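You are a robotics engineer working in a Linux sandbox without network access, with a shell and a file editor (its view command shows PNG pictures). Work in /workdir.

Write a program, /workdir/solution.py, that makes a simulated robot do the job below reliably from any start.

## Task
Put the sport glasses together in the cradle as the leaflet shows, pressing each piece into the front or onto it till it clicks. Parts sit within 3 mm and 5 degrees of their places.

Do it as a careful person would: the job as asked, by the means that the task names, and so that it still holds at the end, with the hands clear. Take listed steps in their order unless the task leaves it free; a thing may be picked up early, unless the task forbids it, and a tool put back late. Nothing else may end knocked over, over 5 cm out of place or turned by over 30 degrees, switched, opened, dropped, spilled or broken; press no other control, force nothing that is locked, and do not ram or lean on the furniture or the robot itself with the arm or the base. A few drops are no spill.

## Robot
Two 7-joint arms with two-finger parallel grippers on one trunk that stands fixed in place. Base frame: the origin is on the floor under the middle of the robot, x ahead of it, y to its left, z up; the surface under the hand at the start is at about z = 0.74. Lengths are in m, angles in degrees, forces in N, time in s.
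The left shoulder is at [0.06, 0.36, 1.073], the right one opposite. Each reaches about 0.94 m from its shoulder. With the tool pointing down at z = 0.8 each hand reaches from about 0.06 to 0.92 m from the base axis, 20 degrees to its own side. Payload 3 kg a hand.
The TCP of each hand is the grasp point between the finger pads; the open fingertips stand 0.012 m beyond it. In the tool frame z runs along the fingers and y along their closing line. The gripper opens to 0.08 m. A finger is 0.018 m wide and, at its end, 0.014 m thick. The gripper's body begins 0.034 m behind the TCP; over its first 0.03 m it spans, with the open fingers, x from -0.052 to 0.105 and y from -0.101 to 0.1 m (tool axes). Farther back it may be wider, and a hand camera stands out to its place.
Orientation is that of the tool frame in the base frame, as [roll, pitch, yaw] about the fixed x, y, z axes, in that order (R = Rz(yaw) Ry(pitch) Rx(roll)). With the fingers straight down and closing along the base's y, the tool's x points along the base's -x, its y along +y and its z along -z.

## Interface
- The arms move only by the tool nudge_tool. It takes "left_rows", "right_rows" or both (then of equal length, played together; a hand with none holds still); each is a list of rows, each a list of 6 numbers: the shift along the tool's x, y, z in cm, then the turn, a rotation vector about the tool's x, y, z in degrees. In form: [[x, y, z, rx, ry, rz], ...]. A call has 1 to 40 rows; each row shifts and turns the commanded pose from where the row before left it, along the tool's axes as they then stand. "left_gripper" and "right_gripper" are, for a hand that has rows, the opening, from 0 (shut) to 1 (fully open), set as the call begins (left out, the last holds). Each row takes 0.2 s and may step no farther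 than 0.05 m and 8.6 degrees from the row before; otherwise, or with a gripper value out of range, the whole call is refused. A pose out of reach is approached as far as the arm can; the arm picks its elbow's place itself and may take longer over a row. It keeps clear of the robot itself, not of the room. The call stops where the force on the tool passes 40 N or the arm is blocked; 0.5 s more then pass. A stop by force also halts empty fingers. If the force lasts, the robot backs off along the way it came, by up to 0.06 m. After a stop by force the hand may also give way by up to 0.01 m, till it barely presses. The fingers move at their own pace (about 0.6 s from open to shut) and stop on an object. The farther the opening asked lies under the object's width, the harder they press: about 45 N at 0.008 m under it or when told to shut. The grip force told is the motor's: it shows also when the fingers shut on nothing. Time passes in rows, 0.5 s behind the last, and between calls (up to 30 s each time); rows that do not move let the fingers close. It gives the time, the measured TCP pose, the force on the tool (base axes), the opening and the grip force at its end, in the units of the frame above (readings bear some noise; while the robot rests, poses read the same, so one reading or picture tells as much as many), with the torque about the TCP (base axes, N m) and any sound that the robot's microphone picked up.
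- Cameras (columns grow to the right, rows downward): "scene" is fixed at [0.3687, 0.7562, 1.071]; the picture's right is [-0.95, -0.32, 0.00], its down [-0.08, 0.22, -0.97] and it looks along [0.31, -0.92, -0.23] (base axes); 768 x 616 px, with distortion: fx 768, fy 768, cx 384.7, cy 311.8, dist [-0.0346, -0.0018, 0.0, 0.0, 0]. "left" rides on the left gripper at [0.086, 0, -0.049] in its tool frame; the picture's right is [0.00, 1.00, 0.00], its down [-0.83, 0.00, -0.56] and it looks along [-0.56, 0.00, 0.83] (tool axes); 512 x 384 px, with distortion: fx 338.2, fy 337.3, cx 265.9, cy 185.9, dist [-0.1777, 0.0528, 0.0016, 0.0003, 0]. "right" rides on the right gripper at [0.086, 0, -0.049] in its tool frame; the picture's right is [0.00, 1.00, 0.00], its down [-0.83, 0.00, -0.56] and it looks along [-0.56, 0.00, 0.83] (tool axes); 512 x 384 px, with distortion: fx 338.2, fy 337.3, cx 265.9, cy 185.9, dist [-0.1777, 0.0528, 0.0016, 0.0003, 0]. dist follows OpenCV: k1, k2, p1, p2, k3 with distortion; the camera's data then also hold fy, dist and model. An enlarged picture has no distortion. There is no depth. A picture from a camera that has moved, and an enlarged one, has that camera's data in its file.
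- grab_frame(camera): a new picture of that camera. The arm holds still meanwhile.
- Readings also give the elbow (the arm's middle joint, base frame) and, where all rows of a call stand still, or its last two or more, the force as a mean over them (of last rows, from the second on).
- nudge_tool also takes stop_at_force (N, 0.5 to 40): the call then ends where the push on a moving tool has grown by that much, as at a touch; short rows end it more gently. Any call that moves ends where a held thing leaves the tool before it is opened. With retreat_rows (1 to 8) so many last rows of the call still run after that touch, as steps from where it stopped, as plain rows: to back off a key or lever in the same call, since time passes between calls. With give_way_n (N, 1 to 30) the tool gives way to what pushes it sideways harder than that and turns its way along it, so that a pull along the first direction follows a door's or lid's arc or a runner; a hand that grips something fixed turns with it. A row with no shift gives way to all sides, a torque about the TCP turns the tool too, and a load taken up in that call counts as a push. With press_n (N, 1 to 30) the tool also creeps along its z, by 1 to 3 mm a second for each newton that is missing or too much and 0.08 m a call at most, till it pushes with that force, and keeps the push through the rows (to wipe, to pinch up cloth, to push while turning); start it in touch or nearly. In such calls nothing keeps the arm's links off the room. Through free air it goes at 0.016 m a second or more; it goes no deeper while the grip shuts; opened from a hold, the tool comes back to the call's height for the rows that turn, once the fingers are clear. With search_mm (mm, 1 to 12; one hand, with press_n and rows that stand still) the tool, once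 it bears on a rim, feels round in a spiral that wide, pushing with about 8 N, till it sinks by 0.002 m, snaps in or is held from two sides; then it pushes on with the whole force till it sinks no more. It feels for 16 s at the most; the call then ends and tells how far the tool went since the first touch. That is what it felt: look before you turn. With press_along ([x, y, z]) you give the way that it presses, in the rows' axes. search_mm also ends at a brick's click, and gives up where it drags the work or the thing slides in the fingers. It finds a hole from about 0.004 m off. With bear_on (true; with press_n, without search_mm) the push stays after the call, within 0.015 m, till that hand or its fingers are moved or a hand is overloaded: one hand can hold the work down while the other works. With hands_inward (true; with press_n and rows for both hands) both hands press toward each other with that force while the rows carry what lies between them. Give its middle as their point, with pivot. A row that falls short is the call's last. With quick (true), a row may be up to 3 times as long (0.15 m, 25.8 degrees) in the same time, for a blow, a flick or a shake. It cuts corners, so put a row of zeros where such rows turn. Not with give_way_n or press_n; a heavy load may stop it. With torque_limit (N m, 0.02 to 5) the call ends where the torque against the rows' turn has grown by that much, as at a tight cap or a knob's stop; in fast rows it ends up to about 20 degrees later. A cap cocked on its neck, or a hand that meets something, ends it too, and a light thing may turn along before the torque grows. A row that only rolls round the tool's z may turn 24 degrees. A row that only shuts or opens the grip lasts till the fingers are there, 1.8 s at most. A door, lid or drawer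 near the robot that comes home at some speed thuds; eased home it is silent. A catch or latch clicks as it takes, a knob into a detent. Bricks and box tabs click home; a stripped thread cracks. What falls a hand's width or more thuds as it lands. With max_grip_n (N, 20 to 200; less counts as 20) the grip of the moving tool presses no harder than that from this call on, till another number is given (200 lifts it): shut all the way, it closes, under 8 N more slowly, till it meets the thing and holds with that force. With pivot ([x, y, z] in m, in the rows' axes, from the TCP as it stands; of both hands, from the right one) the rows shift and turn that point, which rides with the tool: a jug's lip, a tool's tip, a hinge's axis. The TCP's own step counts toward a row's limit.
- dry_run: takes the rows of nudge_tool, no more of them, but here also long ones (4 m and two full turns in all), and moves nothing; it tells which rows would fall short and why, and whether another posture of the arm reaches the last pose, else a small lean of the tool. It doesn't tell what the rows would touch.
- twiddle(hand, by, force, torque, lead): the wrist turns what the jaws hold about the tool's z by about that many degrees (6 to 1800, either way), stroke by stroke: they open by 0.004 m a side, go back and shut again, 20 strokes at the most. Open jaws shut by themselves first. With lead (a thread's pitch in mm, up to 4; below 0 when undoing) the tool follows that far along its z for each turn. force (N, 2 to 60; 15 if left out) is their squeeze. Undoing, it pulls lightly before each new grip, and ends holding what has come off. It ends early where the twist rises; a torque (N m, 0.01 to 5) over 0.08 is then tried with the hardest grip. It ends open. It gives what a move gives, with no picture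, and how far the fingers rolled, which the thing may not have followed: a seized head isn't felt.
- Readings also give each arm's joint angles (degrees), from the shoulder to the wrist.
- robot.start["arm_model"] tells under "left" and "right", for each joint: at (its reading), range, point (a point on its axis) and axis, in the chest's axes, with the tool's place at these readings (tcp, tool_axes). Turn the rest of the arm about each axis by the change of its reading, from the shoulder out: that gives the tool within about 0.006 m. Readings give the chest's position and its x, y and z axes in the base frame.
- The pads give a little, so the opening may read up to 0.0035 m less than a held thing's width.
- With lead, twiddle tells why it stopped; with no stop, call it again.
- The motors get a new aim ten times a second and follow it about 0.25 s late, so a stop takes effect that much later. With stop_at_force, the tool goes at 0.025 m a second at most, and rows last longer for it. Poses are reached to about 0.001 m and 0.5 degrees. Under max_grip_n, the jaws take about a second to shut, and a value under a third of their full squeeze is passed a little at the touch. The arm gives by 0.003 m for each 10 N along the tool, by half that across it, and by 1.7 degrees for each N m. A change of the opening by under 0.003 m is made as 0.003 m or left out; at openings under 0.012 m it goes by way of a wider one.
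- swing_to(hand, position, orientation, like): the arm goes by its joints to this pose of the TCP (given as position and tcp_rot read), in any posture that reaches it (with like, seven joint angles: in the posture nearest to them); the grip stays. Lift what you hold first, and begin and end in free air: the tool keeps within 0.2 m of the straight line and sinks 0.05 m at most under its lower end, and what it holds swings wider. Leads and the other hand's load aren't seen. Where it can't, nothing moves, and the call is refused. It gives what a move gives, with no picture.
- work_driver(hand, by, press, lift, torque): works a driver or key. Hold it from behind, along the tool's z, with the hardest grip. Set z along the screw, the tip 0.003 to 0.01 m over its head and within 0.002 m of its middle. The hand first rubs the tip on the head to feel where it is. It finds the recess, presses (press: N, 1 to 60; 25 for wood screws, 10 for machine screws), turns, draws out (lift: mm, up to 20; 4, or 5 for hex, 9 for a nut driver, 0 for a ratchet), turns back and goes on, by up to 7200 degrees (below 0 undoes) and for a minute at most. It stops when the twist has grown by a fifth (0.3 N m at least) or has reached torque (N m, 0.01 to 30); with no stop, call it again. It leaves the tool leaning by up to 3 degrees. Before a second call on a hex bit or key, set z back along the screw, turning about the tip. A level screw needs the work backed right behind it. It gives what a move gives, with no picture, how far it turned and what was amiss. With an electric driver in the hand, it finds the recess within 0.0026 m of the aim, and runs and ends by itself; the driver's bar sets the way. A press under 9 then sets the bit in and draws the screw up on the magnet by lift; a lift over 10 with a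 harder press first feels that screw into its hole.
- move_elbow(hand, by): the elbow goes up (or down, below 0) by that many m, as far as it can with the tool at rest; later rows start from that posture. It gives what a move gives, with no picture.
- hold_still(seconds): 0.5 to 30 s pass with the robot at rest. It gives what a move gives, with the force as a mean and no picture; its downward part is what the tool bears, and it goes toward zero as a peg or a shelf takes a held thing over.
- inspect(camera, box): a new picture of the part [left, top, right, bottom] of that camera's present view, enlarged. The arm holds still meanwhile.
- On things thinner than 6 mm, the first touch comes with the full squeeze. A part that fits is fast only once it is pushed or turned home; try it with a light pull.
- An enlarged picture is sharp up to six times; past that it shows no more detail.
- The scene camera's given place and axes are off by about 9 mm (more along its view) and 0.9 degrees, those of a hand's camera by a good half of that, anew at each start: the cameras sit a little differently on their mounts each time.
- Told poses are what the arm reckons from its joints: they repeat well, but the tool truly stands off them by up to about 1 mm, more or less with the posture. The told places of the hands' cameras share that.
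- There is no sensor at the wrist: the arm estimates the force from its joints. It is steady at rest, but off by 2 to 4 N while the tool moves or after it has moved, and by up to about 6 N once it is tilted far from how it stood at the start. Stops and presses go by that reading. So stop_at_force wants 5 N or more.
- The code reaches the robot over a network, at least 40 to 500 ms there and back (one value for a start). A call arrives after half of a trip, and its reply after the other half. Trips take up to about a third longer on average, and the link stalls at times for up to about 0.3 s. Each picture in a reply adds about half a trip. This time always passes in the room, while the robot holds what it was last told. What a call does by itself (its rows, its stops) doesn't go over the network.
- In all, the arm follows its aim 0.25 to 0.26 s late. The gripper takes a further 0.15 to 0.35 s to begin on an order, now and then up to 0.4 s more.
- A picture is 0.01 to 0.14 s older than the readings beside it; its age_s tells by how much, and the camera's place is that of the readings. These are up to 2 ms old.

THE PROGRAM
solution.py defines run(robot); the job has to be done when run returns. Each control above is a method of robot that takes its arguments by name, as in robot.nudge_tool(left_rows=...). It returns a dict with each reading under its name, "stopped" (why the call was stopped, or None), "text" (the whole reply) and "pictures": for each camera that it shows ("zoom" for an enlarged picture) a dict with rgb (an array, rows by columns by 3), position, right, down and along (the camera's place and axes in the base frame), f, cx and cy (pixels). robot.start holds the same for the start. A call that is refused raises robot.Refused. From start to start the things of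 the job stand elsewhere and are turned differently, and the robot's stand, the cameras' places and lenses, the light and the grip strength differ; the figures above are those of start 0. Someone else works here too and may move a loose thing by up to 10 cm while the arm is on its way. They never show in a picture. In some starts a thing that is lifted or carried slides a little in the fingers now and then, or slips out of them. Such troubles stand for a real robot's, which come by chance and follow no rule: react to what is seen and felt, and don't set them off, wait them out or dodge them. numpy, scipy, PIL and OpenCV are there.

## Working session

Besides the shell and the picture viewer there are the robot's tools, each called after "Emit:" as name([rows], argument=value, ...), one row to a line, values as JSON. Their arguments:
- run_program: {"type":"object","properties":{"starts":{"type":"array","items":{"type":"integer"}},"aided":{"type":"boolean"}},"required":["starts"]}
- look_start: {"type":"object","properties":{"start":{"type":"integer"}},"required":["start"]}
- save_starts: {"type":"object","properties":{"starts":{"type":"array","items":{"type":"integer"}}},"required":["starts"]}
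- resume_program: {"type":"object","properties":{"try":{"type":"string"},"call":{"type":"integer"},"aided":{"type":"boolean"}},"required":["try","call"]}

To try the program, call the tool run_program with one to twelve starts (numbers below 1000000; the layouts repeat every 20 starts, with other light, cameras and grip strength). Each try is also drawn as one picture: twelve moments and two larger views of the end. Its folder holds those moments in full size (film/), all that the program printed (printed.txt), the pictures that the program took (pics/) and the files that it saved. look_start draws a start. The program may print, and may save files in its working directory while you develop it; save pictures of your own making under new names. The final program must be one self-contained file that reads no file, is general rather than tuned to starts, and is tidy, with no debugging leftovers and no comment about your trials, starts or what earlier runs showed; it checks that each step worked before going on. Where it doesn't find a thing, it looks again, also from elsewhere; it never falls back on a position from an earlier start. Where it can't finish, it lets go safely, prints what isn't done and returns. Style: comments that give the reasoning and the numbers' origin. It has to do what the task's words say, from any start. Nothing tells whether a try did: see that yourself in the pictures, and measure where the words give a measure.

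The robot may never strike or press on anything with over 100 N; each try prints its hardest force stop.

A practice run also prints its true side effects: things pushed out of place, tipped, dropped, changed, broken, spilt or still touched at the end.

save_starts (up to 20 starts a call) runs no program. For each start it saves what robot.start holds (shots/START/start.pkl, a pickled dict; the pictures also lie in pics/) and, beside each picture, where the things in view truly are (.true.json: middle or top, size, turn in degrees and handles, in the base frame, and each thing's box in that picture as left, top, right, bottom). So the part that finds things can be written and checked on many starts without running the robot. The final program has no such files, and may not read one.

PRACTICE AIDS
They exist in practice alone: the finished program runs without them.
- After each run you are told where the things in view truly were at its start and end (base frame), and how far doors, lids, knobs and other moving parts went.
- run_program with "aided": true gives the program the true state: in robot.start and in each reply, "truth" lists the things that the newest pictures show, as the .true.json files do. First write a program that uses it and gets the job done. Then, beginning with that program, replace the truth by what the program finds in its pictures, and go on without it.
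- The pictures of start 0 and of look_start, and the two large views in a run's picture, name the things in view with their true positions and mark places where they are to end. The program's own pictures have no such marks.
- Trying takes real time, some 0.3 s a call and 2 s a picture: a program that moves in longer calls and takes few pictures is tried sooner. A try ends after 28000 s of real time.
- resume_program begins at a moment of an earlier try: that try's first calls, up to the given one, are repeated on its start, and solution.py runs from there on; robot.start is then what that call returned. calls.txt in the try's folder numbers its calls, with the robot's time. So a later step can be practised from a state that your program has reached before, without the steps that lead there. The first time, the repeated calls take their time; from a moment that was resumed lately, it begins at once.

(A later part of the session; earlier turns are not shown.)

```bash
cd /workdir; grep -n "lay_in\|press_lens\|rub_in\|recover\|PLAN\|check_hold" runs/022_start10/log.txt | sed -n 1,40p | cut -c1-220; cat dev/lg.sh; cat dev/show.py; cat dev/smoke.py; cat dev/simplan.py
```

```text
136:PLAN #141 front l [-102.  105.   32.    0.   -0.    0.] -> [71.  8. 32.  0. -0.  0.] G [70.6  5.  19.5] w 8.900000000000006 20.9 True dry 1 2.8s
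166:> check_hold front #157
168:   pic p0160 left check_hold
169:   fit check_hold ['p0160'] [   0.07 -140.06   57.89   -0.14    0.     -0.07] by [-0.07 -0.25  0.41  0.01  0.26  0.14] share 0.82
170:   fit check_hold ['p0160'] [   0.07 -140.06   57.89   -0.14    0.     -0.07] by [-0.07 -0.25  0.41  0.01  0.26  0.14] share 0.82
171:   fit check_hold ['p0160'] [   0.07 -140.06   57.89   -0.14    0.     -0.07] by [-0.07 -0.25  0.42  0.01  0.27  0.14] share 0.82
172:   fit check_hold ['p0160'] [   0.07 -140.06   57.89   -0.14    0.     -0.07] by [-0.06 -0.26  0.42  0.    0.27  0.14] share 0.82
173:   fit check_hold ['p0160'] [   0.07 -140.06   57.89   -0.14    0.     -0.07] by [ 0.01 -0.34  0.51  0.12  0.14 -0.04] share 0.82
174:   fit check_hold ['p0160'] [   0.07 -140.06   57.89   -0.14    0.     -0.07] by [ 0.01 -0.35  0.51  0.12  0.14 -0.03] share 0.82
175:   fit check_hold ['p0160'] [   0.07 -140.06   57.89   -0.14    0.     -0.07] by [ 0.05 -0.31  0.52  0.07  0.07 -0.16] share 0.83
176:   fit check_hold ['p0160'] [   0.07 -140.06   57.89   -0.14    0.     -0.07] by [ 0.05 -0.32  0.53  0.07  0.07 -0.16] share 0.82
177:< check_hold None [-172.07   99.61   12.      0.      0.     -0.05] TRUE-est [ 0.2  0.4 -0.3] tilt 0 yaw -0
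183:> lay_in front #163
194:< lay_in None [ 0.03  2.1  14.    0.    0.    0.01] 
204:PLAN #176 lens r [-228.  -16.   24.   90.    0.    0.] -> [-38.  -0.  37.  90.   0.   0.] G [-1.  0.  9.] w 41.0 53.0 True dry 1 1.4s
226:> check_hold lens #192
228:   pic p0195 right check_hold
229:   fit check_hold ['p0195'] [-37.45 -68.71  60.88   0.19  -0.12   0.13] by [-5.3   0.09 -0.05 -0.18 -0.18 -0.57] share 0.86
230:   fit check_hold ['p0195'] [-37.45 -68.71  60.88   0.19  -0.12   0.13] by [-6.65  0.12 -0.18  0.09 -1.19  0.66] share 0.67
231:   fit check_hold ['p0195'] [-37.45 -68.71  60.88   0.19  -0.12   0.13] by [-6.97  0.3  -0.23 -0.48 -1.29  0.45] share 0.75
232:   fit check_hold ['p0195'] [-37.45 -68.71  60.88   0.19  -0.12   0.13] by [-6.69  0.31 -0.07 -0.45 -1.04  0.7 ] share 0.67
233:   fit check_hold ['p0195'] [-37.45 -68.71  60.88   0.19  -0.12   0.13] by [-4.45 -0.07 -0.37 -0.05  1.32 -0.74] share 0.48
234:   fit check_hold ['p0195'] [-37.45 -68.71  60.88   0.19  -0.12   0.13] by [-5.64  0.26  0.84 -0.14 -2.73 -0.94] share 0.89
235:   fit check_hold ['p0195'] [-37.45 -68.71  60.88   0.19  -0.12   0.13] by [-5.78  0.26  0.74 -0.16 -2.69 -0.84] share 0.89
236:   fit check_hold ['p0195'] [-37.45 -68.71  60.88   0.19  -0.12   0.13] by [-5.72  0.25  0.78 -0.13 -2.72 -0.9 ] share 0.89
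237:< check_hold None [-227.35  -15.61   15.      0.      0.      0.34] TRUE-est [-1.1  0.2  0.2] tilt 0 yaw -0
243:> lay_in lens #198
254:< lay_in None [-36.92   0.04  16.6    0.     0.    -0.11] 
255:> press_lens lens #207
269:> rub_in  #220
270:   #221 t=347 r rub_in 15 to [-36.9   -0.15  28.28  59.99  -0.04   0.02] err [-0.9  1.4  4.6] F [ 2.5  0.8 13.5] w 0.0 15.6  
271:   #222 t=350 r rub_in 15 to [-36.9   -0.15  28.38  59.99  -0.04   0.02] err [-1.   1.4  4.5] F [ 2.4  0.8 13.3] w 0.0 15.8  
272:   #223 t=354 r rub_in 15 to [-36.9   -0.15  28.37  59.99  -0.04   0.02] err [-1.   1.4  4.5] F [ 2.5  0.8 13.2] w 0.0 15.0  
273:   #224 t=358 r rub_in 15 to [-36.9   -0.15  28.37  59.99  -0.04   0.02] err [-1.   1.6  4.6] F [ 1.7  0.3 13.8] w 0.0 15.1  
274:   #225 t=361 r rub_in 15 to [-36.9   -0.15  28.47  59.99  -0.04   0.02] err [-0.6  1.3  4.4] F [ 1.7  0.4 15.2] w 0.0 15.3  
275:   #226 t=365 r rub_in 15 to [-36.9   -0.15  28.38  59.99  -0.04   0.02] err [-0.8  1.5  4.2] F [ 2.1 -1.1 14.9] w 0.0 15.1  
276:   #227 t=367 r rub_in 15 to [-36.9   -0.15  28.08  59.99  -0.04   0.02] err [-0.9  0.4  4.6] F [0.4 1.9 3.9] w 0.0 0.0  {'stopped': 'stopped in row 8 (right hand): the force on the tool passed its limit at 40 N (the
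277:   #228 t=369 r rub_in 15 to [-36.9   -0.15  28.18  59.99  -0.04   0.02] err [0.4 2.5 4.6] F [-0.7  2.7  4.3] w 0.0 0.1  {'stopped': 'stopped in row 8 (right hand): the force on the tool passed its limit at 40 N (the
278:< rub_in None  
288:< press_lens False [-36.92   0.04  16.6    0.     0.    -0.11] 
#!/bin/bash
# lg.sh rundir from to : compact log between call numbers
awk -v a=$2 -v b=$3 '{ if (match($0,/#[0-9]+/)) n=substr($0,RSTART+1,RLENGTH-1)+0; if (n>=a && n<=b) print }' /workdir/runs/$1/log.txt | sed -E "s/ +/ /g; s/\[ /[/g; s/ \]/]/g; s/'stopped': .stopped in row [0-9]+ \([a-z]+ hand\): the force on the tool changed by as much[^']*'?/STOP/; s/\{'stop_at_force': ([0-9.]+)\}/f\1/; s/ t=[0-9]+//; s/(fit [a-z_]+) \[.(p[0-9]+).\] \[[^]]*\]/\1 \2/; s/\. / /g; s/-0 /0 /g" | cut -c1-${4:-170}
# show.py scale cols run:n ... : pictures with the best fitted model (run like 18_2)
from off import *
cr,P=the_kit(); P=P+[cr]; ims=[]
for a in sys.argv[3:]:
    if ':' in a: r,a=a.split(':'); r='/workdir/runs/%03d_start%s'%(int(r.split('_')[0]),r.split('_')[1]); F=pickle.load(open(r+'/fits.pkl','rb'))
    v=load(r,int(a)); C=[f for f in F if v.name==f[0][-1] and f[2] is not None]
    if C: f=max(C,key=lambda f:f[4]); ims.append(draw(v,P[f[2]].outlines,f[3],sc=float(sys.argv[1])))
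    else: ims.append(draw(v,sc=float(sys.argv[1])))
mont(ims,int(sys.argv[2]))
# runs solution.py's control flow against a kinematic mock with stubbed perception
import sys,os,pickle,numpy as np
sys.path.insert(0,'/workdir/dev'); import simplan
os.makedirs('/tmp/smoke',exist_ok=True); os.chdir('/tmp/smoke')
G={}; exec(compile(open('/workdir/solution.py').read(),'solution.py','exec'),G); globals().update({k:v for k,v in G.items() if k[0]!='_'})
S=int(sys.argv[1]); REF=simplan.make(S); K=simplan.kitpose(S); rng=np.random.default_rng(S)
class Mock:
    Refused=KeyError
    def __init__(s):
        s.start=pickle.load(open(f'/workdir/shots/{S}/start.pkl','rb')); s.r={k:v for k,v in s.start.items() if k not in('pictures','arm_model')}
    def dry_run(s,**k): return {}
    def grab_frame(s,camera): return dict(s.r,pictures={camera:s.start['pictures'][camera]})
    def inspect(s,camera,box): return dict(s.r,pictures={'zoom':s.start['pictures'][camera]})
    def nudge_tool(s,**k):
        import json; json.dumps(k)
        for a in('left','right'):
            if a+'_rows' in k:
                T=pose_of(np.array(s.r[a+'_position'])*1000,Rotation.from_euler('xyz',s.r[a+'_tcp_rot'],degrees=True).as_matrix())
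                for r in k[a+'_rows'][:-6 if k.get('stop_at_force',10)!=10 and len(k[a+'_rows'])>9 else None]:
                    assert np.linalg.norm(r[:3])<5 and np.linalg.norm(r[3:])<8.6,r
                    T=T@small(np.r_[np.array(r[:3])*10,r[3:]])
                s.r[a+'_position']=T[:3,3]/1000; s.r[a+'_tcp_rot']=Rotation.from_matrix(T[:3,:3]).as_euler('xyz',degrees=True)
                if a+'_gripper' in k:
                    f=sys._getframe()
                    while f and f.f_code.co_name!='pick': f=f.f_back
                    s.r[a+'_width']=k[a+'_gripper']*.08 or ((f.f_locals['plan'].width or 10)/1000 if f else 0)
        return dict(s.r,stopped='x' if k.get('stop_at_force',10)!=10 else None,heard='snap' if k.get('stop_at_force',0)>11 and rng.random()<.9 else None)
G['_fit' if '_fit' in G else 'fit']=lambda v,o,T,*a,**k:(T,1.0 if rng.random()<.97 else 0,k.get('mount'))
G['locate_kit']=lambda arm:inv(arm.kit)@K; G['calibrate']=lambda arm:None
def find(J,p):
    if p.lies is None: p.lies=REF.pieces[J.pieces.index(p)].lies
    J.sightings(p); J.look(p,p.lies[:3,3]); p.sure=True
    if abs(p.lies[1,3]+140)<25 and abs(p.lies[0,3])<220: p.lies=resting(p,apply(p.lies,p.middle)[:2],levelled(p.lies))
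Job.find=find
G['run'](Mock())
from off import *
import time
from t import truth
def kitpose(s):
    T={}
    for t in truth(s%20): T.setdefault(t['name'],[]).append(t)
    f=np.array(T['frame front'][0]['centre'][:2])*1000; d=np.array(T['left sport temple'][0]['centre'][:2])*1000-f
    return shift(*f,749)@turn(z=heading(d)+np.degrees(np.arctan2(6.5,395)))@shift(172.5,-99.5)
LEAF={13:shift(0,209,TABLE)@turn(z=6.3)}
class Fake:
    Refused=KeyError
    def __init__(s,n): s.start=pickle.load(open(f'/workdir/shots/{n}/start.pkl','rb'))
    def dry_run(s,**k): return {}
def make(s,flip=0):
    J=Job(Fake(s)); K=kitpose(s); J.leaflet=LEAF.get(s%20,shift(0,200,TABLE))
    for a in J.arms: a.kit=K; a.aim=J.parking(a)
    for t in truth(s):
        for p in J.pieces:
            if p.name==t['name'] and p.lies is None:
                c=apply(inv(K),np.array(t['centre'])*1000); yaw=t['yaw']-heading(K[:3,0])+180*flip
                F=turn(x=t['tilt']) if t['tilt'] in(0,180) else turn(x=90) if p.name[0]=='b' else turn(y=90)
                p.lies=pose_of(c,turn(z=yaw)@F); p.sure=True; break
    return J
def from_state(run,n):
    s=int(run.split('start')[1])%20; J=Job(Fake(s)); st=pickle.load(open('/workdir/runs/%s/state%04d.pkl'%(run,n),'rb'))
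    for a,d in zip(J.arms,st['arms']): a.__dict__.update(d)
    for a,d in zip((J.cradle,*J.pieces),st['pieces']): a.__dict__.update(d)
    J.arm=J.arms[st['arm']]; J.leaflet=st['leaflet']; return J,J.pieces[st['no']]
if __name__=='__main__':
  V=sys.argv[1][0]=='v'; ONLY=sys.argv[1][1:]
  for s in map(int,sys.argv[2:]):
    J=make(s); o='%d'%s; t0=time.time()
    for p in J.pieces:
        o+=' '+p.name[0]+':'
        if p is J.pieces[9]:
            for e in J.pieces[-2:]:
                if e.lies is not None and min(np.linalg.norm((e.lies-q.home())[:2,3]) for q in J.pieces[-2:])<140:
                    pl,_=plan_step(J,e,False); e.lies=resting(e,pl.goal[:2,3],levelled(pl.goal)); o+='(e)'
        if p.lies is None: o+='?'; p.lies=p.home(); p.fast=True; continue
        for k in range(5 if not ONLY or p.name[0] in ONLY else 0):
            t=time.time()
            try: pl,fin=plan_step(J,p)
            except Trouble as e: o+='!!%s'%p.lies[:3,3].round(); break
            J.arm=pl.arm; o+=pl.arm.side[0].upper()
            if V: print(p.name[:5],pl.arm.side[0],tool6(p.lies@pl.grip).round(),'->',tool6(pl.goal@pl.grip).round(),'G',pl.grip[:3,3].round(1),'w',pl.width,pl.opening,fin,'%.1fs'%(time.time()-t))
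            p.lies=resting(p,pl.goal[:2,3],levelled(pl.goal))
            if fin: break
        p.lies=p.home(); p.fast=p is not J.pieces[0]
    print(o,'%.0fs'%(time.time()-t0),flush=True)
```

```bash
cd /workdir; dev/lg.sh 022_start10 176 260 200 | grep -v "fit check_hold" | head -110
```

```text
> check front #176
 fit check p0176 by [-0.17 0.21 0 0 0 -0.17] share 0.93
< check True [-0.14 2.31 14 0 0 -0.16] TRUE-est [-0.2 0.1 -0.1] tilt 0 yaw -0
< insert None [-0.14 2.31 14 0 0 -0.16] 
< handle None [-0.14 2.31 14 0 0 -0.16] 
> handle lens #176
 dry #177 {'stopped': None, 'right hand would fall short': 'row 2, 3, 4, 5, 6, 7 (row 2: the arm would meet the other arm; short by 0.174 m and 20.0 degrees; no clear posture reaches the last pose fro
PLAN #176 lens r [-228 -16 24 90 0 0.] -> [-38 0 37 90 0 0.] G [-1 0 9.] w 41.0 53.0 True dry 1 1.4s
> pick lens #177
> park #177
 #179 l move 16 to [-400 -250 450 0 0 0.] err [0.7 -1.1 0.1] F [1 -0.9 0.2] w 15.1 0.0 
< park None 
 #181 r move 3 to [399.99 -250.04 450.1 0.01 -0.06 0.02] err [-0.1 0 0.5] F [-0.5 1.4 3.4] w 79.9 0.1 
 #182 r go 3 to [399.98 -250.05 450.2 0.01 -0.1 0.04] err [0 0 0.4] F [-0.5 1.4 3.3] w 52.9 0.2 
 #183 r move 22 to [-228.5 -16.3 69 90 0 0.] err [-0.2 1.2 1.] F [-0.8 -0.2 1.8] w 52.9 0.1 
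> check lens #183
 pic p0184 right check
 fit check p0184 by [0.15 0.69 0 0 0 0.34] share 0.85
< check True [-227.35 -15.61 15 0 0 0.34] TRUE-est [-0.4 0 0.] tilt 0 yaw -0
 #185 r move 6 to [-228.35 -15.62 48 90.34 0 0.] err [-0.2 0.9 0.6] F [-1 0.3 1.1] w 52.9 0.1 
 #186 r move 6 to [-228.2 -16.34 35.51 90.51 -0.02 -0.07] err [-0.2 0.6 -0.3] F [0.3 1 3.5] w 52.9 0.0 
 #187 r move 5 to [-228.22 -16.14 28.24 90.52 -0.01 -0.04] err [0 0.2 0.4] F [-0.3 1.8 2.9] w 52.9 0.1 
 #188 r touch 6 to [-228.32 -15.82 23.71 90.52 0 -0.01] err [0 0.6 0.1] F [-1.4 1.4 3.9] w 52.9 0.0 f5.0 
 #189 r jaws 4 to [-228.32 -15.82 23.71 90.52 0 -0.01] err [0 0.6 -0.] F [-1.3 1.4 3.9] w 40.2 17.8 {'max_grip_n': 20} 
 #190 r jaws 1 to [-228.32 -15.82 23.71 90.52 0 -0.01] err [0 0.6 -0.] F [-1.4 1.4 3.9] w 40.2 17.7 
 #191 r touch 11 to [-228.32 -15.82 43.71 90.52 0 -0.01] err [-0.3 0 -0.4] F [-0.1 0 1.6] w 40.2 17.8 f10.0 
 #192 r move 4 to [-228.32 -15.82 68.71 90.52 0 -0.01] err [-0.2 -0.4 -0.3] F [0 2.4 -0.2] w 40.2 17.7 
< pick True [-227.35 -15.61 15 0 0 0.34] 
> insert lens #192
> check_hold lens #192
 #194 r move 9 to [-38.3 -68.88 70.31 89.84 0 0.] err [-0.1 0.1 -0.7] F [-0.4 2.4 2.3] w 40.2 18.1 
 pic p0195 right check_hold
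< check_hold None [-227.35 -15.61 15 0 0 0.34] TRUE-est [-1.1 0.2 0.2] tilt 0 yaw -0
 #197 r move 6 to [-32.97 -0.59 70.33 90.41 -0.18 0.18] err [0.1 -0.1 -0.4] F [-0.2 2.6 3.3] w 40.2 18.2 
> check front #197
 pic p0198 right check
 fit check p0198 by [0.43 0.56 0 0 0 0.05] share 0.94
< check True [0.29 2.87 14 0 0 -0.11] TRUE-est [-0.8 -0.2 -0.2] tilt 0 yaw -0
> lay_in lens #198
SEAT [-32.54 -0.05 25.33 90.46 -0.18 0.18]
 #199 r move 6 to [-32.54 -0.05 50.83 90.46 -0.18 0.18] err [0 -0.1 -0.2] F [-0.1 0.6 1.2] w 40.2 18.3 
 #200 r move 5 to [-32.5 -0.01 44.95 90.56 -0.09 0.18] err [-0.1 0.1 -0.3] F [-1.5 1.4 2.3] w 40.2 17.8 
 #201 r move 5 to [-32.44 -0.15 42.04 90.52 -0.13 0.18] err [-0.3 0.1 -0.9] F [-0.6 1.3 1.8] w 40.2 18.3 
 #202 r move 4 to [-32.25 -0.16 40.01 90.48 -0.16 0.18] err [-0.5 0.2 0.4] F [-0.8 2.4 1.2] w 40.2 18.6 
 #203 r touch 26 to [-32.09 -0.26 20.03 90.45 -0.18 0.18] err [-0.5 0.7 16.7] F [0.4 1.4 2.4] w 40.2 18.1 f8.0 {STOP}
 #204 r jaws 4 to [-32.31 -0.14 36.78 90.45 -0.18 0.18] err [-0.4 0.1 0.1] F [-0.4 -0.3 4.] w 46.2 0.1 
 #205 r jaws 1 to [-32.31 -0.14 36.78 90.45 -0.18 0.18] err [-0.4 0.1 0.1] F [-0.5 -0.2 4.1] w 46.2 0.1 
 #206 r move 5 to [-32.31 -0.14 61.78 90.45 -0.18 0.18] err [0.1 -0.4 -0.9] F [-0.8 0.2 0.4] w 46.2 0.0 
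 #207 r move 3 to [-32.26 -0.58 80.88 90.73 -0.08 0.29] err [-0.3 -0.3 0.5] F [-0.6 1.4 1.2] w 46.2 0.0 
< lay_in None [-36.92 0.04 16.6 0 0 -0.11] 
> press_lens lens #207
 #210 r move 3 to [-32.4 -0.74 81.13 90.73 -0.08 0.29] err [-0.1 -0.2 0.2] F [-0.6 1.4 1.1] w 46.2 0.1 
 #211 r go 3 to [-32.45 -0.79 81.21 90.73 -0.08 0.29] err [-0.1 -0.1 0.1] F [-0.6 1.4 1.1] w 0.0 14.8 
 #212 r move 8 to [-36.92 0.04 74.8 60 0 0.] err [0 0.3 0.2] F [-0.6 0.1 2.2] w 0.0 15.4 
 #213 r move 6 to [-36.92 0.04 41.8 60 0 0.] err [0 0.6 0.3] F [-1.4 0.8 3.7] w 0.0 15.0 
 #214 r touch 22 to [-36.88 -0.43 24.58 60.06 0.14 -0.08] err [-0.3 1 8.4] F [-0.5 1.8 1.1] w 0.0 14.8 f5.0 {STOP}
> push #214
 #215 r push 1 to [-36.9 -0.15 32.98 59.99 -0.04 0.02] err [-0.3 0.7 0.1] F [-0.6 2.1 0.6] w 0.0 15.2 
 #216 r touch 20 to [-36.9 -0.15 17.3 59.99 -0.04 0.02] err [-0.2 0.8 15.6] F [-0.5 2.8 3.9] w 0.0 14.7 f16.0 {STOP}
 #217 r push 1 to [-36.9 -0.15 32.88 59.99 -0.04 0.02] err [-0.3 0.7 -0.] F [-0.9 2.9 2.6] w 0.0 14.7 
 #218 r touch 27 to [-36.9 -0.15 11.8 59.99 -0.04 0.02] err [-0.3 0.9 21.1] F [1.8 0.6 6.5] w 0.0 15.3 f27.0 {STOP}
 #219 r push 1 to [-36.9 -0.15 32.88 59.99 -0.04 0.02] err [-0.3 0.9 0.] F [1.4 1.2 5.4] w 0.0 15.3 
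 #220 r touch 31 to [-36.9 -0.15 8.8 59.99 -0.04 0.02] err [-0.5 1.2 24.] F [0.2 1.6 6.3] w 0.0 15.0 f33.0 {STOP}
< push False 
> rub_in #220
 #221 r rub_in 15 to [-36.9 -0.15 28.28 59.99 -0.04 0.02] err [-0.9 1.4 4.6] F [2.5 0.8 13.5] w 0.0 15.6 
 #222 r rub_in 15 to [-36.9 -0.15 28.38 59.99 -0.04 0.02] err [-1 1.4 4.5] F [2.4 0.8 13.3] w 0.0 15.8 
 #223 r rub_in 15 to [-36.9 -0.15 28.37 59.99 -0.04 0.02] err [-1 1.4 4.5] F [2.5 0.8 13.2] w 0.0 15.0 
 #224 r rub_in 15 to [-36.9 -0.15 28.37 59.99 -0.04 0.02] err [-1 1.6 4.6] F [1.7 0.3 13.8] w 0.0 15.1 
 #225 r rub_in 15 to [-36.9 -0.15 28.47 59.99 -0.04 0.02] err [-0.6 1.3 4.4] F [1.7 0.4 15.2] w 0.0 15.3 
 #226 r rub_in 15 to [-36.9 -0.15 28.38 59.99 -0.04 0.02] err [-0.8 1.5 4.2] F [2.1 -1.1 14.9] w 0.0 15.1 
 #227 r rub_in 15 to [-36.9 -0.15 28.08 59.99 -0.04 0.02] err [-0.9 0.4 4.6] F [0.4 1.9 3.9] w 0.0 0.0 {'stopped': 'stopped in row 8 (right hand): the force on the tool passed its limit at 40 N (the r
 #228 r rub_in 15 to [-36.9 -0.15 28.18 59.99 -0.04 0.02] err [0.4 2.5 4.6] F [-0.7 2.7 4.3] w 0.0 0.1 {'stopped': 'stopped in row 8 (right hand): the force on the tool passed its limit at 40 N (the r
< rub_in None 
> push #228
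 #229 r push 1 to [-36.55 2.33 32.78 59.93 -0.28 0.] err [0.3 0 0.1] F [-0.7 2.7 2.8] w 0.0 0.3 
 #230 r touch 20 to [-36.55 2.33 17.3 59.93 -0.28 0.] err [0.3 0.3 15.5] F [-0.8 1.2 1.7] w 0.0 0.2 f16.0 {STOP}
 #231 r push 1 to [-36.55 2.33 32.78 59.93 -0.28 0.] err [0.2 0.3 -0.] F [-1 1.4 1.5] w 0.0 0.1 
 #232 r touch 27 to [-36.55 2.33 11.8 59.93 -0.28 0.] err [-0.3 0.5 20.9] F [0 -0.8 4.6] w 0.0 0.1 f27.0 {STOP}
 #233 r push 1 to [-36.55 2.33 32.68 59.93 -0.28 0.] err [-0.2 0.2 0.1] F [-0.4 0.8 4.2] w 0.0 0.0 
 #234 r touch 30 to [-36.55 2.33 8.8 59.93 -0.28 0.] err [-0.5 0.7 23.9] F [0.6 -0.6 8.4] w 0.0 0.2 f33.0 {STOP}
< push False 
 #235 r move 5 to [-36.92 0.04 74.8 60 0 0.] err [0.4 0.4 -1.3] F [-0.4 1.1 2.6] w 0.0 0.0 
< press_lens False [-36.92 0.04 16.6 0 0 -0.11] 
<! insert Trouble('the lens did not click')
> recover #235
 #236 r recover 3 to [-36.54 0.44 73.48 59.93 -0.08 -0.1] err [-0.1 0.1 -0.] F [-0.4 1.2 2.6] w 0.0 0.0 
< recover None 
> measure lens #236
 #239 r move 12 to [-25.48 4.31 99.07 120 0 0.] err [-0.8 0.4 0.4] F [-0.1 1.3 3.3] w 0.0 0.1 
 pic p0240 right look
 #243 r move 20 to [-38.98 -12.02 99.07 0 0 0.] err [0.3 0.1 0.5] F [0.9 1.3 2.] w 0.0 0.1 
 pic p0244 right look
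 dry #245 {'stopped': None, 'left hand would fall short': 'row 4, 5 (row 4: the arm would meet the other arm; short by 0.053 m and 9.0 degrees; no clear posture reaches the last pose from here; it doe
> park #245
 #247 r move 18 to [400 -250 450 0 0 0.] err [0.7 0.8 -0.2] F [-0.9 1.5 1.9] w 0.0 0.0 
< park None 
 #249 l move 17 to [-64.17 -0.09 95.2 -90 -18 0.] err [0 -0.4 0.5] F [-1.3 -0.5 -0.4] w 15.1 0.0 
 pic p0250 left look
< measure True [-42.32 3.59 19.69 1.11 5.3 -8.06] TRUE-est [0.9 0 -0.5] tilt 6 yaw -8
 dry #252 {'stopped': None, 'right hand would fall short': 'row 2, 3, 4, 5, 6, 7, 8 (row 2: the arm would meet the other arm; short by 0.028 m and 4.0 degrees; no clear posture reaches the last pose f
PLAN #250 lens r [-51 4 34 90 40 0.] -> [-5 -148 15 37 40 0.] G [-10.2 -1.1 13.3] w None 53.0 False dry 2 6.1s
> pick lens #252
> park #252
 #254 l move 17 to [-400 -250 450 0 0 0.] err [-0.3 0.2 0.6] F [-0.4 -1.5 -2.6] w 15.1 0.0 
< park None 
 #256 r move 3 to [400.17 -249.81 449.95 -0.02 0.03 0.01] err [0.6 0.3 0.] F [-0.6 2.8 3.4] w 0.0 0.0 
 #257 r go 3 to [400.3 -249.75 449.95 -0.03 0.04 0.01] err [0.5 0.2 0.] F [-0.6 2.8 3.4] w 52.4 0.1 
 #258 r move 19 to [-51.3 3.6 78.88 89.94 40 0.] err [-0.4 -0.6 0.2] F [-1.3 -0.4 1.] w 52.4 0.1 
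> check lens #258
```

```bash
cd /workdir; for s in 4 7 11 12; do echo == $s; awk '/> lay_in lens/{f=1} f{print} /< press_lens/{f=0}' runs/022_start$s/log.txt | sed -E "s/ +/ /g; s/\[ /[/g; s/ \]/]/g; s/'stopped': .stopped in row [0-9]+ \([a-z]+ hand\): the force on the tool changed by as much[^']*'?/STOP/; s/\{'stop_at_force': ([0-9.]+)\}/f\1/; s/ t=[0-9]+//" | grep -E "SEAT|touch" | cut -c1-170; done
```

```text
== 4
SEAT [-39.62 -0.43 27.57 -89.94 14.44 -0.08]
 #188 l touch 25 to [-39.51 -0.76 22.43 -90.17 14.44 -0.08] err [0.3 0.7 16.3] F [0.5 -1.6 2.1] w 40.3 18.0 f8.0 {STOP}
 #199 l touch 23 to [-38.64 -0.04 24.32 -29.96 -0.04 0.29] err [0.8 0.1 7.8] F [-0.1 -0.1 0.7] w 0.0 14.0 f5.0 {STOP}
 #201 l touch 19 to [-38.42 -0.09 17.3 -30.01 0.01 -0.07] err [0.8 0.6 14.8] F [0.2 -0.5 0.7] w 0.0 14.5 f16.0 {STOP}
 #203 l touch 26 to [-38.42 -0.09 11.8 -30.01 0.01 -0.07] err [0.6 0.7 19.] F [0.1 -0.8 2.3] w 0.0 14.6 f27.0 {STOP, 'heard': 'snap'}
SEAT [38.62 -0.06 26.38 90.02 -0.2 0.03]
 #231 r touch 25 to [38.84 0.1 21.23 90.02 -0.19 0.04] err [-0.4 -0.4 16.] F [1.1 0.8 0.2] w 40.3 18.3 f8.0 {STOP}
 #242 r touch 21 to [37.87 -0.12 25.03 60.04 -0.06 0.23] err [-0.7 0.6 7.1] F [1.3 -0.1 -0.2] w 0.0 4.7 f5.0 {STOP}
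 #244 r touch 19 to [37.73 -0. 17.3 59.99 0.02 -0.06] err [-0.7 0.5 14.8] F [1.7 0.2 0.9] w 0.0 4.5 f16.0 {STOP}
 #246 r touch 26 to [37.73 -0. 11.8 59.99 0.02 -0.06] err [-1. 0.5 19.] F [1.1 -0.9 0.5] w 0.0 4.9 f27.0 {STOP, 'heard': 'snap'}
== 7
SEAT [-37.09 -0.46 26.66 -90.07 5.09 -0.33]
 #184 l touch 24 to [-36.81 -0.77 21.82 -90.06 4.77 -0.42] err [-0.1 1.4 15.7] F [-0.5 -0.9 3.1] w 40.1 20.4 f8.0 {STOP}
 #195 l touch 22 to [-37.71 -0.97 24.63 -30.01 -0.05 0.] err [1.3 1.4 7.3] F [0.5 -1.2 1.9] w 0.0 0.0 f5.0 {STOP}
 #197 l touch 19 to [-37.51 -0.66 17.3 -30. 0.01 -0.] err [1.2 1.3 14.6] F [-0.6 -0.9 2.9] w 0.0 0.1 f16.0 {STOP}
 #199 l touch 26 to [-37.51 -0.66 11.8 -30. 0.01 -0.] err [1.2 1.4 18.8] F [-0.7 -0. 5.1] w 0.0 0.1 f27.0 {STOP, 'heard': 'snap'}
SEAT [37.02 -0.69 26.01 -90.26 0.03 -0.24]
 #225 l touch 24 to [36.85 -0.62 21.26 -90.25 -0.29 -0.33] err [0.4 0.2 15.9] F [0.3 -1.4 3.6] w 40.1 20.8 f8.0 {STOP}
 #236 l touch 22 to [36.18 -0.5 24.83 -29.85 -0.22 -0.08] err [0.4 -0.2 7.4] F [0.6 -1.9 2.1] w 0.0 4.0 f5.0 {STOP}
 #238 l touch 19 to [36.29 -0.58 17.3 -30.04 0.05 0.02] err [0.5 0.2 15.] F [0.2 -1.3 2.6] w 0.0 4.1 f16.0 {STOP}
 #240 l touch 26 to [36.29 -0.58 11.8 -30.04 0.05 0.02] err [0.6 0.4 19.1] F [0.4 -1.5 4.] w 0.0 4.2 f27.0 {STOP, 'heard': 'snap'}
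== 11
SEAT [-37.1 0.13 25.36 -90.62 5.08 -0.09]
 #184 l touch 24 to [-37.07 0.55 20.2 -90.62 5.08 -0.09] err [0.1 -0.4 17.4] F [-0.7 -0.9 0.8] w 40.3 19.4 f8.0 {STOP}
 #195 l touch 22 to [-37.33 0.28 24.87 -29.82 0.05 -0.01] err [-0. 0. 7.1] F [0.3 -1.5 -0.9] w 0.0 3.8 f5.0 {STOP}
 #197 l touch 19 to [-37.14 0.18 17.3 -30.04 -0.01 0.] err [-0.3 0.5 14.7] F [0.4 -2.5 0.3] w 0.0 3.9 f16.0 {STOP}
 #199 l touch 26 to [-37.14 0.18 11.8 -30.04 -0.01 0.] err [-0. 0.4 18.9] F [0.1 -0.1 3.] w 0.0 3.0 f27.0 {STOP, 'heard': 'snap'}
SEAT [37.9 0.19 24.81 -90.61 -0.09 -0.04]
 #225 l touch 25 to [37.78 0.57 19.6 -90.61 0.14 0.01] err [0. -0.3 17.8] F [0.1 -1.3 0.2] w 40.3 19.1 f8.0 {STOP}
 #236 l touch 22 to [38.14 -0.07 24.49 -29.98 0.13 0.07] err [-0.3 -0.1 7.5] F [-0. 0.7 0.5] w 0.0 2.9 f5.0 {STOP}
 #238 l touch 19 to [37.9 0.04 17.3 -30. -0.03 -0.02] err [-0.7 0.6 14.4] F [1.1 0.6 1.4] w 0.0 2.2 f16.0 {STOP}
 #240 l touch 25 to [37.9 0.04 11.8 -30. -0.03 -0.02] err [-0.4 0.6 18.8] F [0.8 0.3 1.2] w 0.0 2.1 f27.0 {STOP, 'heard': 'snap'}
== 12
SEAT [-37.95 0.66 25.66 -89.15 5.24 0.35]
 #216 l touch 24 to [-38.34 0.29 20.85 -88.91 5.16 0.58] err [0.4 0.5 16.7] F [-1.5 -0.3 1.8] w 40.2 17.9 f8.0 {STOP}
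 #227 l touch 21 to [-38.81 0.34 25.19 -30.03 -0.26 0.08] err [0. 0.5 6.5] F [-0.1 0.5 2.5] w 0.0 12.0 f5.0 {STOP}
 #229 l touch 19 to [-38.7 0.42 17.3 -29.99 0.06 -0.02] err [0. 0.5 14.4] F [-0.5 0.5 1.6] w 0.0 11.9 f16.0 {STOP}
 #231 l touch 25 to [-38.7 0.42 11.8 -29.99 0.06 -0.02] err [0.1 0.4 18.7] F [-1.1 -1.7 2.4] w 0.0 12.2 f27.0 {STOP, 'heard': 'snap'}
SEAT [37.76 0.14 25.63 -91.57 5.08 0.3]
 #257 l touch 25 to [37.89 0.62 20.36 -91.57 5.21 0.34] err [0.7 -0. 16.7] F [-0.5 -1.7 2.7] w 40.2 17.7 f8.0 {STOP}
 #268 l touch 23 to [35.55 0.42 24.15 -29.95 0.22 0.23] err [1. 0.3 7.8] F [0.4 -1.1 -0.2] w 0.0 13.0 f5.0 {STOP}
 #270 l touch 19 to [35.78 0.27 17.3 -30.01 -0.06 -0.06] err [0.9 0.8 14.5] F [0.3 -0.5 0.7] w 0.0 13.3 f16.0 {STOP}
 #272 l touch 26 to [35.78 0.27 11.8 -30.01 -0.06 -0.06] err [0.7 0.4 18.7] F [-1.3 -1.8 3.5] w 0.0 13.4 f27.0 {STOP, 'heard': 'snap'}
```

```bash
cd /workdir; grep -h "keeps its posture" runs/022_*/printed.txt | sort | uniq -c | cut -c1-300; grep -c SWING runs/022_*/log.txt; grep -c "keeps its" runs/022_*/printed.txt; grep -h "Trying again" runs/022_*/printed.txt | cut -c1-120 | sort | uniq -c
```

```text
     12 The right arm keeps its posture: it found no way there; nothing moved
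runs/022_start10/log.txt:1
runs/022_start11/log.txt:2
runs/022_start12/log.txt:7
runs/022_start14/log.txt:3
runs/022_start15/log.txt:3
runs/022_start16/log.txt:2
runs/022_start17/log.txt:4
runs/022_start19/log.txt:5
runs/022_start22/log.txt:6
runs/022_start4/log.txt:5
runs/022_start7/log.txt:3
runs/022_start8/log.txt:1
runs/022_start10/printed.txt:0
runs/022_start11/printed.txt:0
runs/022_start12/printed.txt:0
runs/022_start14/printed.txt:0
runs/022_start15/printed.txt:0
runs/022_start16/printed.txt:0
runs/022_start17/printed.txt:0
runs/022_start19/printed.txt:0
runs/022_start22/printed.txt:0
runs/022_start4/printed.txt:0
runs/022_start7/printed.txt:0
runs/022_start8/printed.txt:12
     12 Trying again: no grip on the lens is free
      2 Trying again: the brow pad is not where it was
      1 Trying again: the ear grip is not where it was
      1 Trying again: the jaws missed the lens
      1 Trying again: the lens did not click
     13 Trying again: the temple's end was not seen
```

```bash
cd /workdir; sed -n 322,344p dev/core.py; cat dev/off.py | head -80; cat dev/randplan.py
```

```text
def guesses(views, patches, corners, attitudes, count):
    """The poses, among some attitudes, in which a body best fills its patches of colour. Each
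    tangent of a patch spans a plane with the camera, and the body touches all these planes."""
    around = np.radians(np.arange(0, 360, 15))
    outward = np.c_[np.cos(around), np.sin(around)]
    planes, levels, shifts = [], [], []
    for view, patch in zip(views, patches):
        touch = patch[np.argmax(patch @ outward.T, axis=0)]
        normals = unit(np.cross(view.rays(touch), view.rays(touch + outward[:, ::-1] * (1, -1))))
        trust = np.where(normals[:, 2:] > -0.2, 1, 0.2)     # shadow and tint blur the lower side
        planes += list(normals * trust)
        levels += list(normals * trust @ view.pose[:3, 3])
        shifts.append(outward * trust)
    levels = levels - np.array([(plane @ attitudes @ corners.T).max(1) for plane in planes]).T
    places = levels @ np.linalg.pinv(planes).T
    miss, free = levels - places @ np.transpose(planes), block_diag(*shifts)     # a mere shift of a view doesn't count
    cost = np.sqrt(np.abs(miss - miss @ free @ np.linalg.pinv(free)) + 0.1).mean(1)
    for _ in range(count):
        best = np.argmin(cost)
        yield pose_of(places[best], attitudes[best])
        cost[np.abs(np.sum(attitudes * attitudes[best], axis=1)).min(1) > np.cos(np.radians(15))] = np.inf
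import sys,glob,pickle,os
from scipy.optimize import least_squares
def _load(mods):
    for m in mods:
        f='/workdir/dev/%s.py'%m
        if os.path.exists(f): exec(compile(open(f).read(),f,'exec'),globals())
_load(open('/workdir/dev/mods').read().split())
np.set_printoptions(precision=2,suppress=True,linewidth=200)
def six(T): return np.r_[T[:3,3],rotvec(T)].round(2)
def tool6(T): return np.r_[T[:3,3],angles_of(T)].round(2)
def rundir(r): return glob.glob('/workdir/runs/%03d_*'%r)[0] if isinstance(r,int) else r
_W={}
def load(run,n,wb=True):
    b=rundir(run)+'/p%04d'%n; d=pickle.load(open(b+'.pkl','rb'))
    rgb=cv2.imread(b+'.png')[:,:,::-1]
    v=View(dict(rgb=rgb,f=d['f'][0],fy=d['f'][1],cx=d['c'][0],cy=d['c'][1],dist=d['dist']),d['tool'],d['mount'])
    if 'white' not in d and wb and pics(rundir(run),'calibrate'):
        if run not in _W: _W[run]=whites(rundir(run))
        w=np.median(_W[run][d['side']],0); v.rgb=(v.rgb/w*w.mean()).astype(np.float32)
    v.hidden=np.unpackbits(d['hidden']).reshape(rgb.shape[:2]); v.d=d; v.name='p%04d'%n
    return v
def draw(v,outlines=(),T=None,sc=1.5,edges=True,col=(0,255,0)):
    im=np.clip(v.rgb,0,255); im[v.hidden>0]=im[v.hidden>0]*0.7+[40,0,40]
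    im=cv2.resize(im.astype(np.uint8),None,fx=sc,fy=sc,interpolation=cv2.INTER_CUBIC)
    for o in outlines:
        p,n,f,ok=o.edges(v,T,3); q=v.project(apply(T,p))
        for a,b,k in zip(q,f,ok):
            good=k and np.linalg.norm(a-b)<1.5
            cv2.circle(im,tuple(int(round(x)) for x in (a+.5)*sc-.5),1,col if good else (255,0,255),-1)
    im=np.ascontiguousarray(im[::-1,::-1]); cv2.putText(im,v.name,(4,16),0,0.5,(255,255,0),1)
    return im
def mont(ims,cols=3,out='m'):
    h=max(i.shape[0] for i in ims);w=max(i.shape[1] for i in ims)
    W=np.zeros((h*((len(ims)+cols-1)//cols),w*min(cols,len(ims)),3),np.uint8)
    for k,i in enumerate(ims): W[k//cols*h:k//cols*h+i.shape[0],k%cols*w:k%cols*w+i.shape[1]]=i
    cv2.imwrite('/workdir/v/%s.png'%out,W[:,:,::-1])
def plane(v,T,x0,x1,y0,y1,res,grid=5,gain=1):
    """view redrawn on the xy plane of T with a mm grid"""
    x=np.arange(x0,x1,1/res);y=np.arange(y1,y0,-1/res)
    P=apply(T,np.stack([*np.meshgrid(x,y),np.zeros((len(y),len(x)))],-1))
    im=np.clip(sample(v.rgb,v.project(P))*gain,0,255).astype(np.uint8).copy()
    for g in np.arange(np.ceil(x0/grid)*grid,x1,grid):
        c=int(round((g-x0)*res)); im[::4,min(c,len(x)-1)]=(0,255,255); cv2.putText(im,'%g'%g,(c+1,10),0,0.35,(255,255,255),1)
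    for g in np.arange(np.floor(y1/grid)*grid,y0,-grid):
        c=int(round((y1-g)*res)); im[min(c,len(y)-1),::4]=(0,255,255); cv2.putText(im,'%g'%g,(1,c-1),0,0.35,(255,255,255),1)
    return im
def shape_fit(groups,make,p0,sp,reach=(12,8,5,3,3),pose_sp=(3,3,.01,.01,.01,2),view_sp=0.1):
    """groups: [(views,T)], make(p)->outlines. fits shape params p + pose per group (+small per-view shift)"""
    p0=np.array(p0,float); sp=np.ones(len(p0))*sp; n=len(p0); nv=sum(len(g[0]) for g in groups)
    S=np.r_[sp,np.concatenate([g[2] if len(g)>2 else pose_sp for g in groups]),np.ones(3*nv)*view_sp]; x=np.zeros(len(S))
    def un(x):
        y=x*S; out=[];k=n+6*len(groups)
        for i,g in enumerate(groups):
            for v in g[0]: out.append((v,shift(*y[k:k+3])@g[1]@small(y[n+6*i:n+6*i+6]))); k+=3
        return p0+y[:n],out
    def sd(poly,q):
        a=poly;b=np.roll(poly,-1,0);d=b-a;L=np.linalg.norm(d,axis=1);m=L>1e-4;a,d,L=a[m],d[m],L[m]
        nn=np.c_[d[:,1],-d[:,0]]/L[:,None]; nn*=np.sign(((a-poly.mean(0))*nn).sum(1))[:,None]
        return ((q[:,None]-a)*nn).sum(-1).max(1)
    for r in reach:
        p,VT=un(x); O=make(p); obs=[]
        for v,T in VT:
            obs.append([(lambda e:e[2][e[3]])(o.edges(v,T,r)) for o in O])
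        def res(x):
            p,VT=un(x); O=make(p); R=[]
            for (v,T),ob in zip(VT,obs):
                for o,q in zip(O,ob):
                    if len(q): R.append(np.min([sd(v.project(apply(T,silhouette(v,T,s))),q) for s in o.solids],0))
            R=np.concatenate(R); w=r/5
            return np.r_[np.sign(R)*np.sqrt(np.log1p((R/w)**2))*0.3,x]
        s=least_squares(res,x,diff_step=None,max_nfev=8,jac='2-point'); x=s.x
    p,VT=un(x); y=x*S
    return p,[g[1]@small(y[n+6*i:n+6*i+6]) for i,g in enumerate(groups)],VT
def pics(r,word): return [int(l.split()[1][1:]) for l in open(r+'/log.txt') if l.startswith('   pic') and word in l]
def whites(r):
    W={}
    for n in pics(r,'calibrate'):
        v=load(r,n,False); P=np.array([[(x,y,13) for x in range(-60,61,10)] for y in (-5,5,15,25)],float)
        W.setdefault(v.d['side'],[]).append(np.median(sample(v.rgb,v.project(P)).reshape(-1,3),0))
    return W
# planner on random scatter: randplan.py seed count
from simplan import *
seed,count=map(int,sys.argv[1:3])
def case(k):
    rng=np.random.default_rng(k); s=int(rng.integers(20)); J=make(s); J.leaflet=shift(0,rng.uniform(175,245),TABLE)@turn(z=rng.uniform(-8,8))
    loose=[p for p in J.pieces if p.hole]
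    for p in loose: p.lies=None
    for p in loose:
        while True:
            c=np.array([rng.uniform(-280,350),rng.uniform(-218,195)]); F=turn(z=rng.uniform(0,360))@(turn(x=90) if p.name[0]=='b' else turn(y=90))
            if p.name[0]!='e' and rng.random()<.1: F=turn(z=rng.uniform(0,360))@turn(x=180*rng.integers(2))
            T=resting(p,c,F)
            if not(BOARD[0]<c[0]<BOARD[1] and BOARD[2]<c[1]<BOARD[3]): T=raised(T,TABLE)
            R=J.room(p); 
            if clearance(raised(T,.1)@p.bulk,R[:2])[0]>0 and clearance([b for h in(0,10,20) for b in raised(T,h)@p.bulk],R[2:])[0]>4: break
        p.lies=T; p.sure=True
    return s,J
if __name__=='__main__':
 for k in range(seed,seed+count):
    s,J=case(k); o='%d/%d'%(k,s); t0=time.time()
    for p in J.pieces:
        if p is J.pieces[9]:
            for e in J.pieces[-2:]:
                if min(np.linalg.norm((e.lies-q.home())[:2,3]) for q in J.pieces[-2:])<140:
                    try: pl,_=plan_step(J,e,False); e.lies=resting(e,pl.goal[:2,3],levelled(pl.goal))
                    except Trouble: o+='(e!!%s)'%e.lies[:3,3].round()
        if p.hole: o+=' '+p.name[0]+':'
        for j in range(5 if p.hole else 0):
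            try: pl,fin=plan_step(J,p)
            except Trouble as e: o+='!!%s'%p.lies[:3,3].round(); break
            J.arm=pl.arm; o+=pl.arm.side[0].upper()
            p.lies=resting(p,pl.goal[:2,3],levelled(pl.goal))
            if fin: break
        p.lies=p.home(); p.fast=p is not J.pieces[0]
    print(o,'%.0fs'%(time.time()-t0),flush=True)
```

```bash
cd /workdir; grep -n "SWING\|> park" runs/022_start8/log.txt | tail -18 | cut -c1-150; n=$(grep "> park" runs/022_start8/log.txt | tail -12 | head -1 | grep -o '[0-9]*$'); awk -v n=$n '$1>n-75 && $1<n+8' runs/022_start8/joints.txt | awk 'NR%3==0' | cut -c1-130; grep -h SWING runs/022_*/log.txt | awk '{print $3,$4,$5,$6,$7,$8,$9,$10}' | sort | uniq | head -12
```

```text
682:> park  #530
824:> park  #640
1154:> park  #847
1279:> park  #928
1344:> park  #968
1478:> park ear grip #1055
1494:> park ear grip #1069
1590:> park ear grip #1111
1606:> park ear grip #1125
1702:> park ear grip #1167
1718:> park ear grip #1181
1814:> park ear grip #1223
1830:> park ear grip #1237
1926:> park ear grip #1279
1942:> park ear grip #1293
2038:> park ear grip #1335
2054:> park ear grip #1349
2109:> park  #1375
1004 -1 71.1 35.2 -13.4 104.8 -15.3 42.6 103.7 563.0 40.0 -133 -97.0 -178.0 97.0 -30.0 -18.0 0.0
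1010 -1 52.9 63.5 11.6 57.3 -27.0 97.9 -20.7 693.0 57.0 -11 -86.0 -157.0 61.0 90.0 40.0 -0.0
1014 -1 53.1 67.4 11.2 56.1 -27.5 94.6 -20.3 695.0 57.0 -10 -86.0 -157.0 19.0 90.0 40.0 0.0
1017 -1 53.2 68.0 11.1 55.8 -27.5 94.3 -20.2 696.0 57.0 -10 -86.0 -157.0 15.0 90.0 40.0 0.0
1020 -1 52.8 62.6 11.5 59.0 -27.1 96.5 -20.7 690.0 57.0 -10 -85.0 -157.0 60.0 90.0 40.0 0.0
1026 -1 -28.7 46.8 60.7 109.6 17.4 25.6 -87.3 558.0 42.0 13 76.0 62.0 207.0 90.0 -50.0 0.0
1032 -1 -46.0 -23.8 79.8 105.8 28.9 88.4 29.8 551.0 57.0 -96 40.0 -190.0 407.0 -0.0 10.0 0.0
1047 -1 -110.7 -16.7 139.4 128.4 89.9 49.3 -126.4 451.0 37.0 5 75.0 -71.0 192.0 90.0 -50.0 -0.0
1053 -1 -113.6 -21.2 138.2 121.2 87.1 53.9 -122.6 484.0 39.0 8 75.0 -27.0 207.0 90.0 -50.0 -0.0
1060 -1 -88.2 2.9 135.1 107.5 5.7 81.1 48.0 550.0 57.0 -96 39.0 -190.0 406.0 0.0 10.0 -0.0
1075 -1 -21.5 31.9 64.1 110.1 -33.4 59.7 -0.6 533.0 46.0 -23 77.0 -43.0 230.0 60.0 0.0 -0.0
[-0.8, -28.5, -1.0, 128.4, -0.2, 80.0, -6.3] None
[-0.9, -28.4, -0.9, 128.3, -0.6, 80.2, -6.4] None
[-10.3, -25.4, -1.8, 125.8, -0.5, 79.5, -18.3] None
[-10.3, -25.5, -1.8, 125.8, -0.7, 79.5, -18.4] None
[-10.7, -25.4, -1.4, 125.7, -0.7, 79.8, -18.7] None
[-11.0, -25.5, -1.2, 125.9, -0.5, 79.4, -18.7] None
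[-12.0, -40.0, 1.1, 136.6, 0.6, 83.4, -5.8] None
[-12.4, -39.4, -0.6, 136.2, -0.6, 83.0, -6.8] None
[-13.4, -25.8, -1.6, 126.2, -0.9, 79.6, -16.9] None
[-15.2, -61.3, 0.4, 147.4, 0.5, 93.8, -11.2] None
[-16.6, -48.6, 0.4, 141.9, 0.2, 86.8, -16.4] None
[-16.9, -48.6, 0.5, 141.9, 0.3, 86.8, -16.4] None
```

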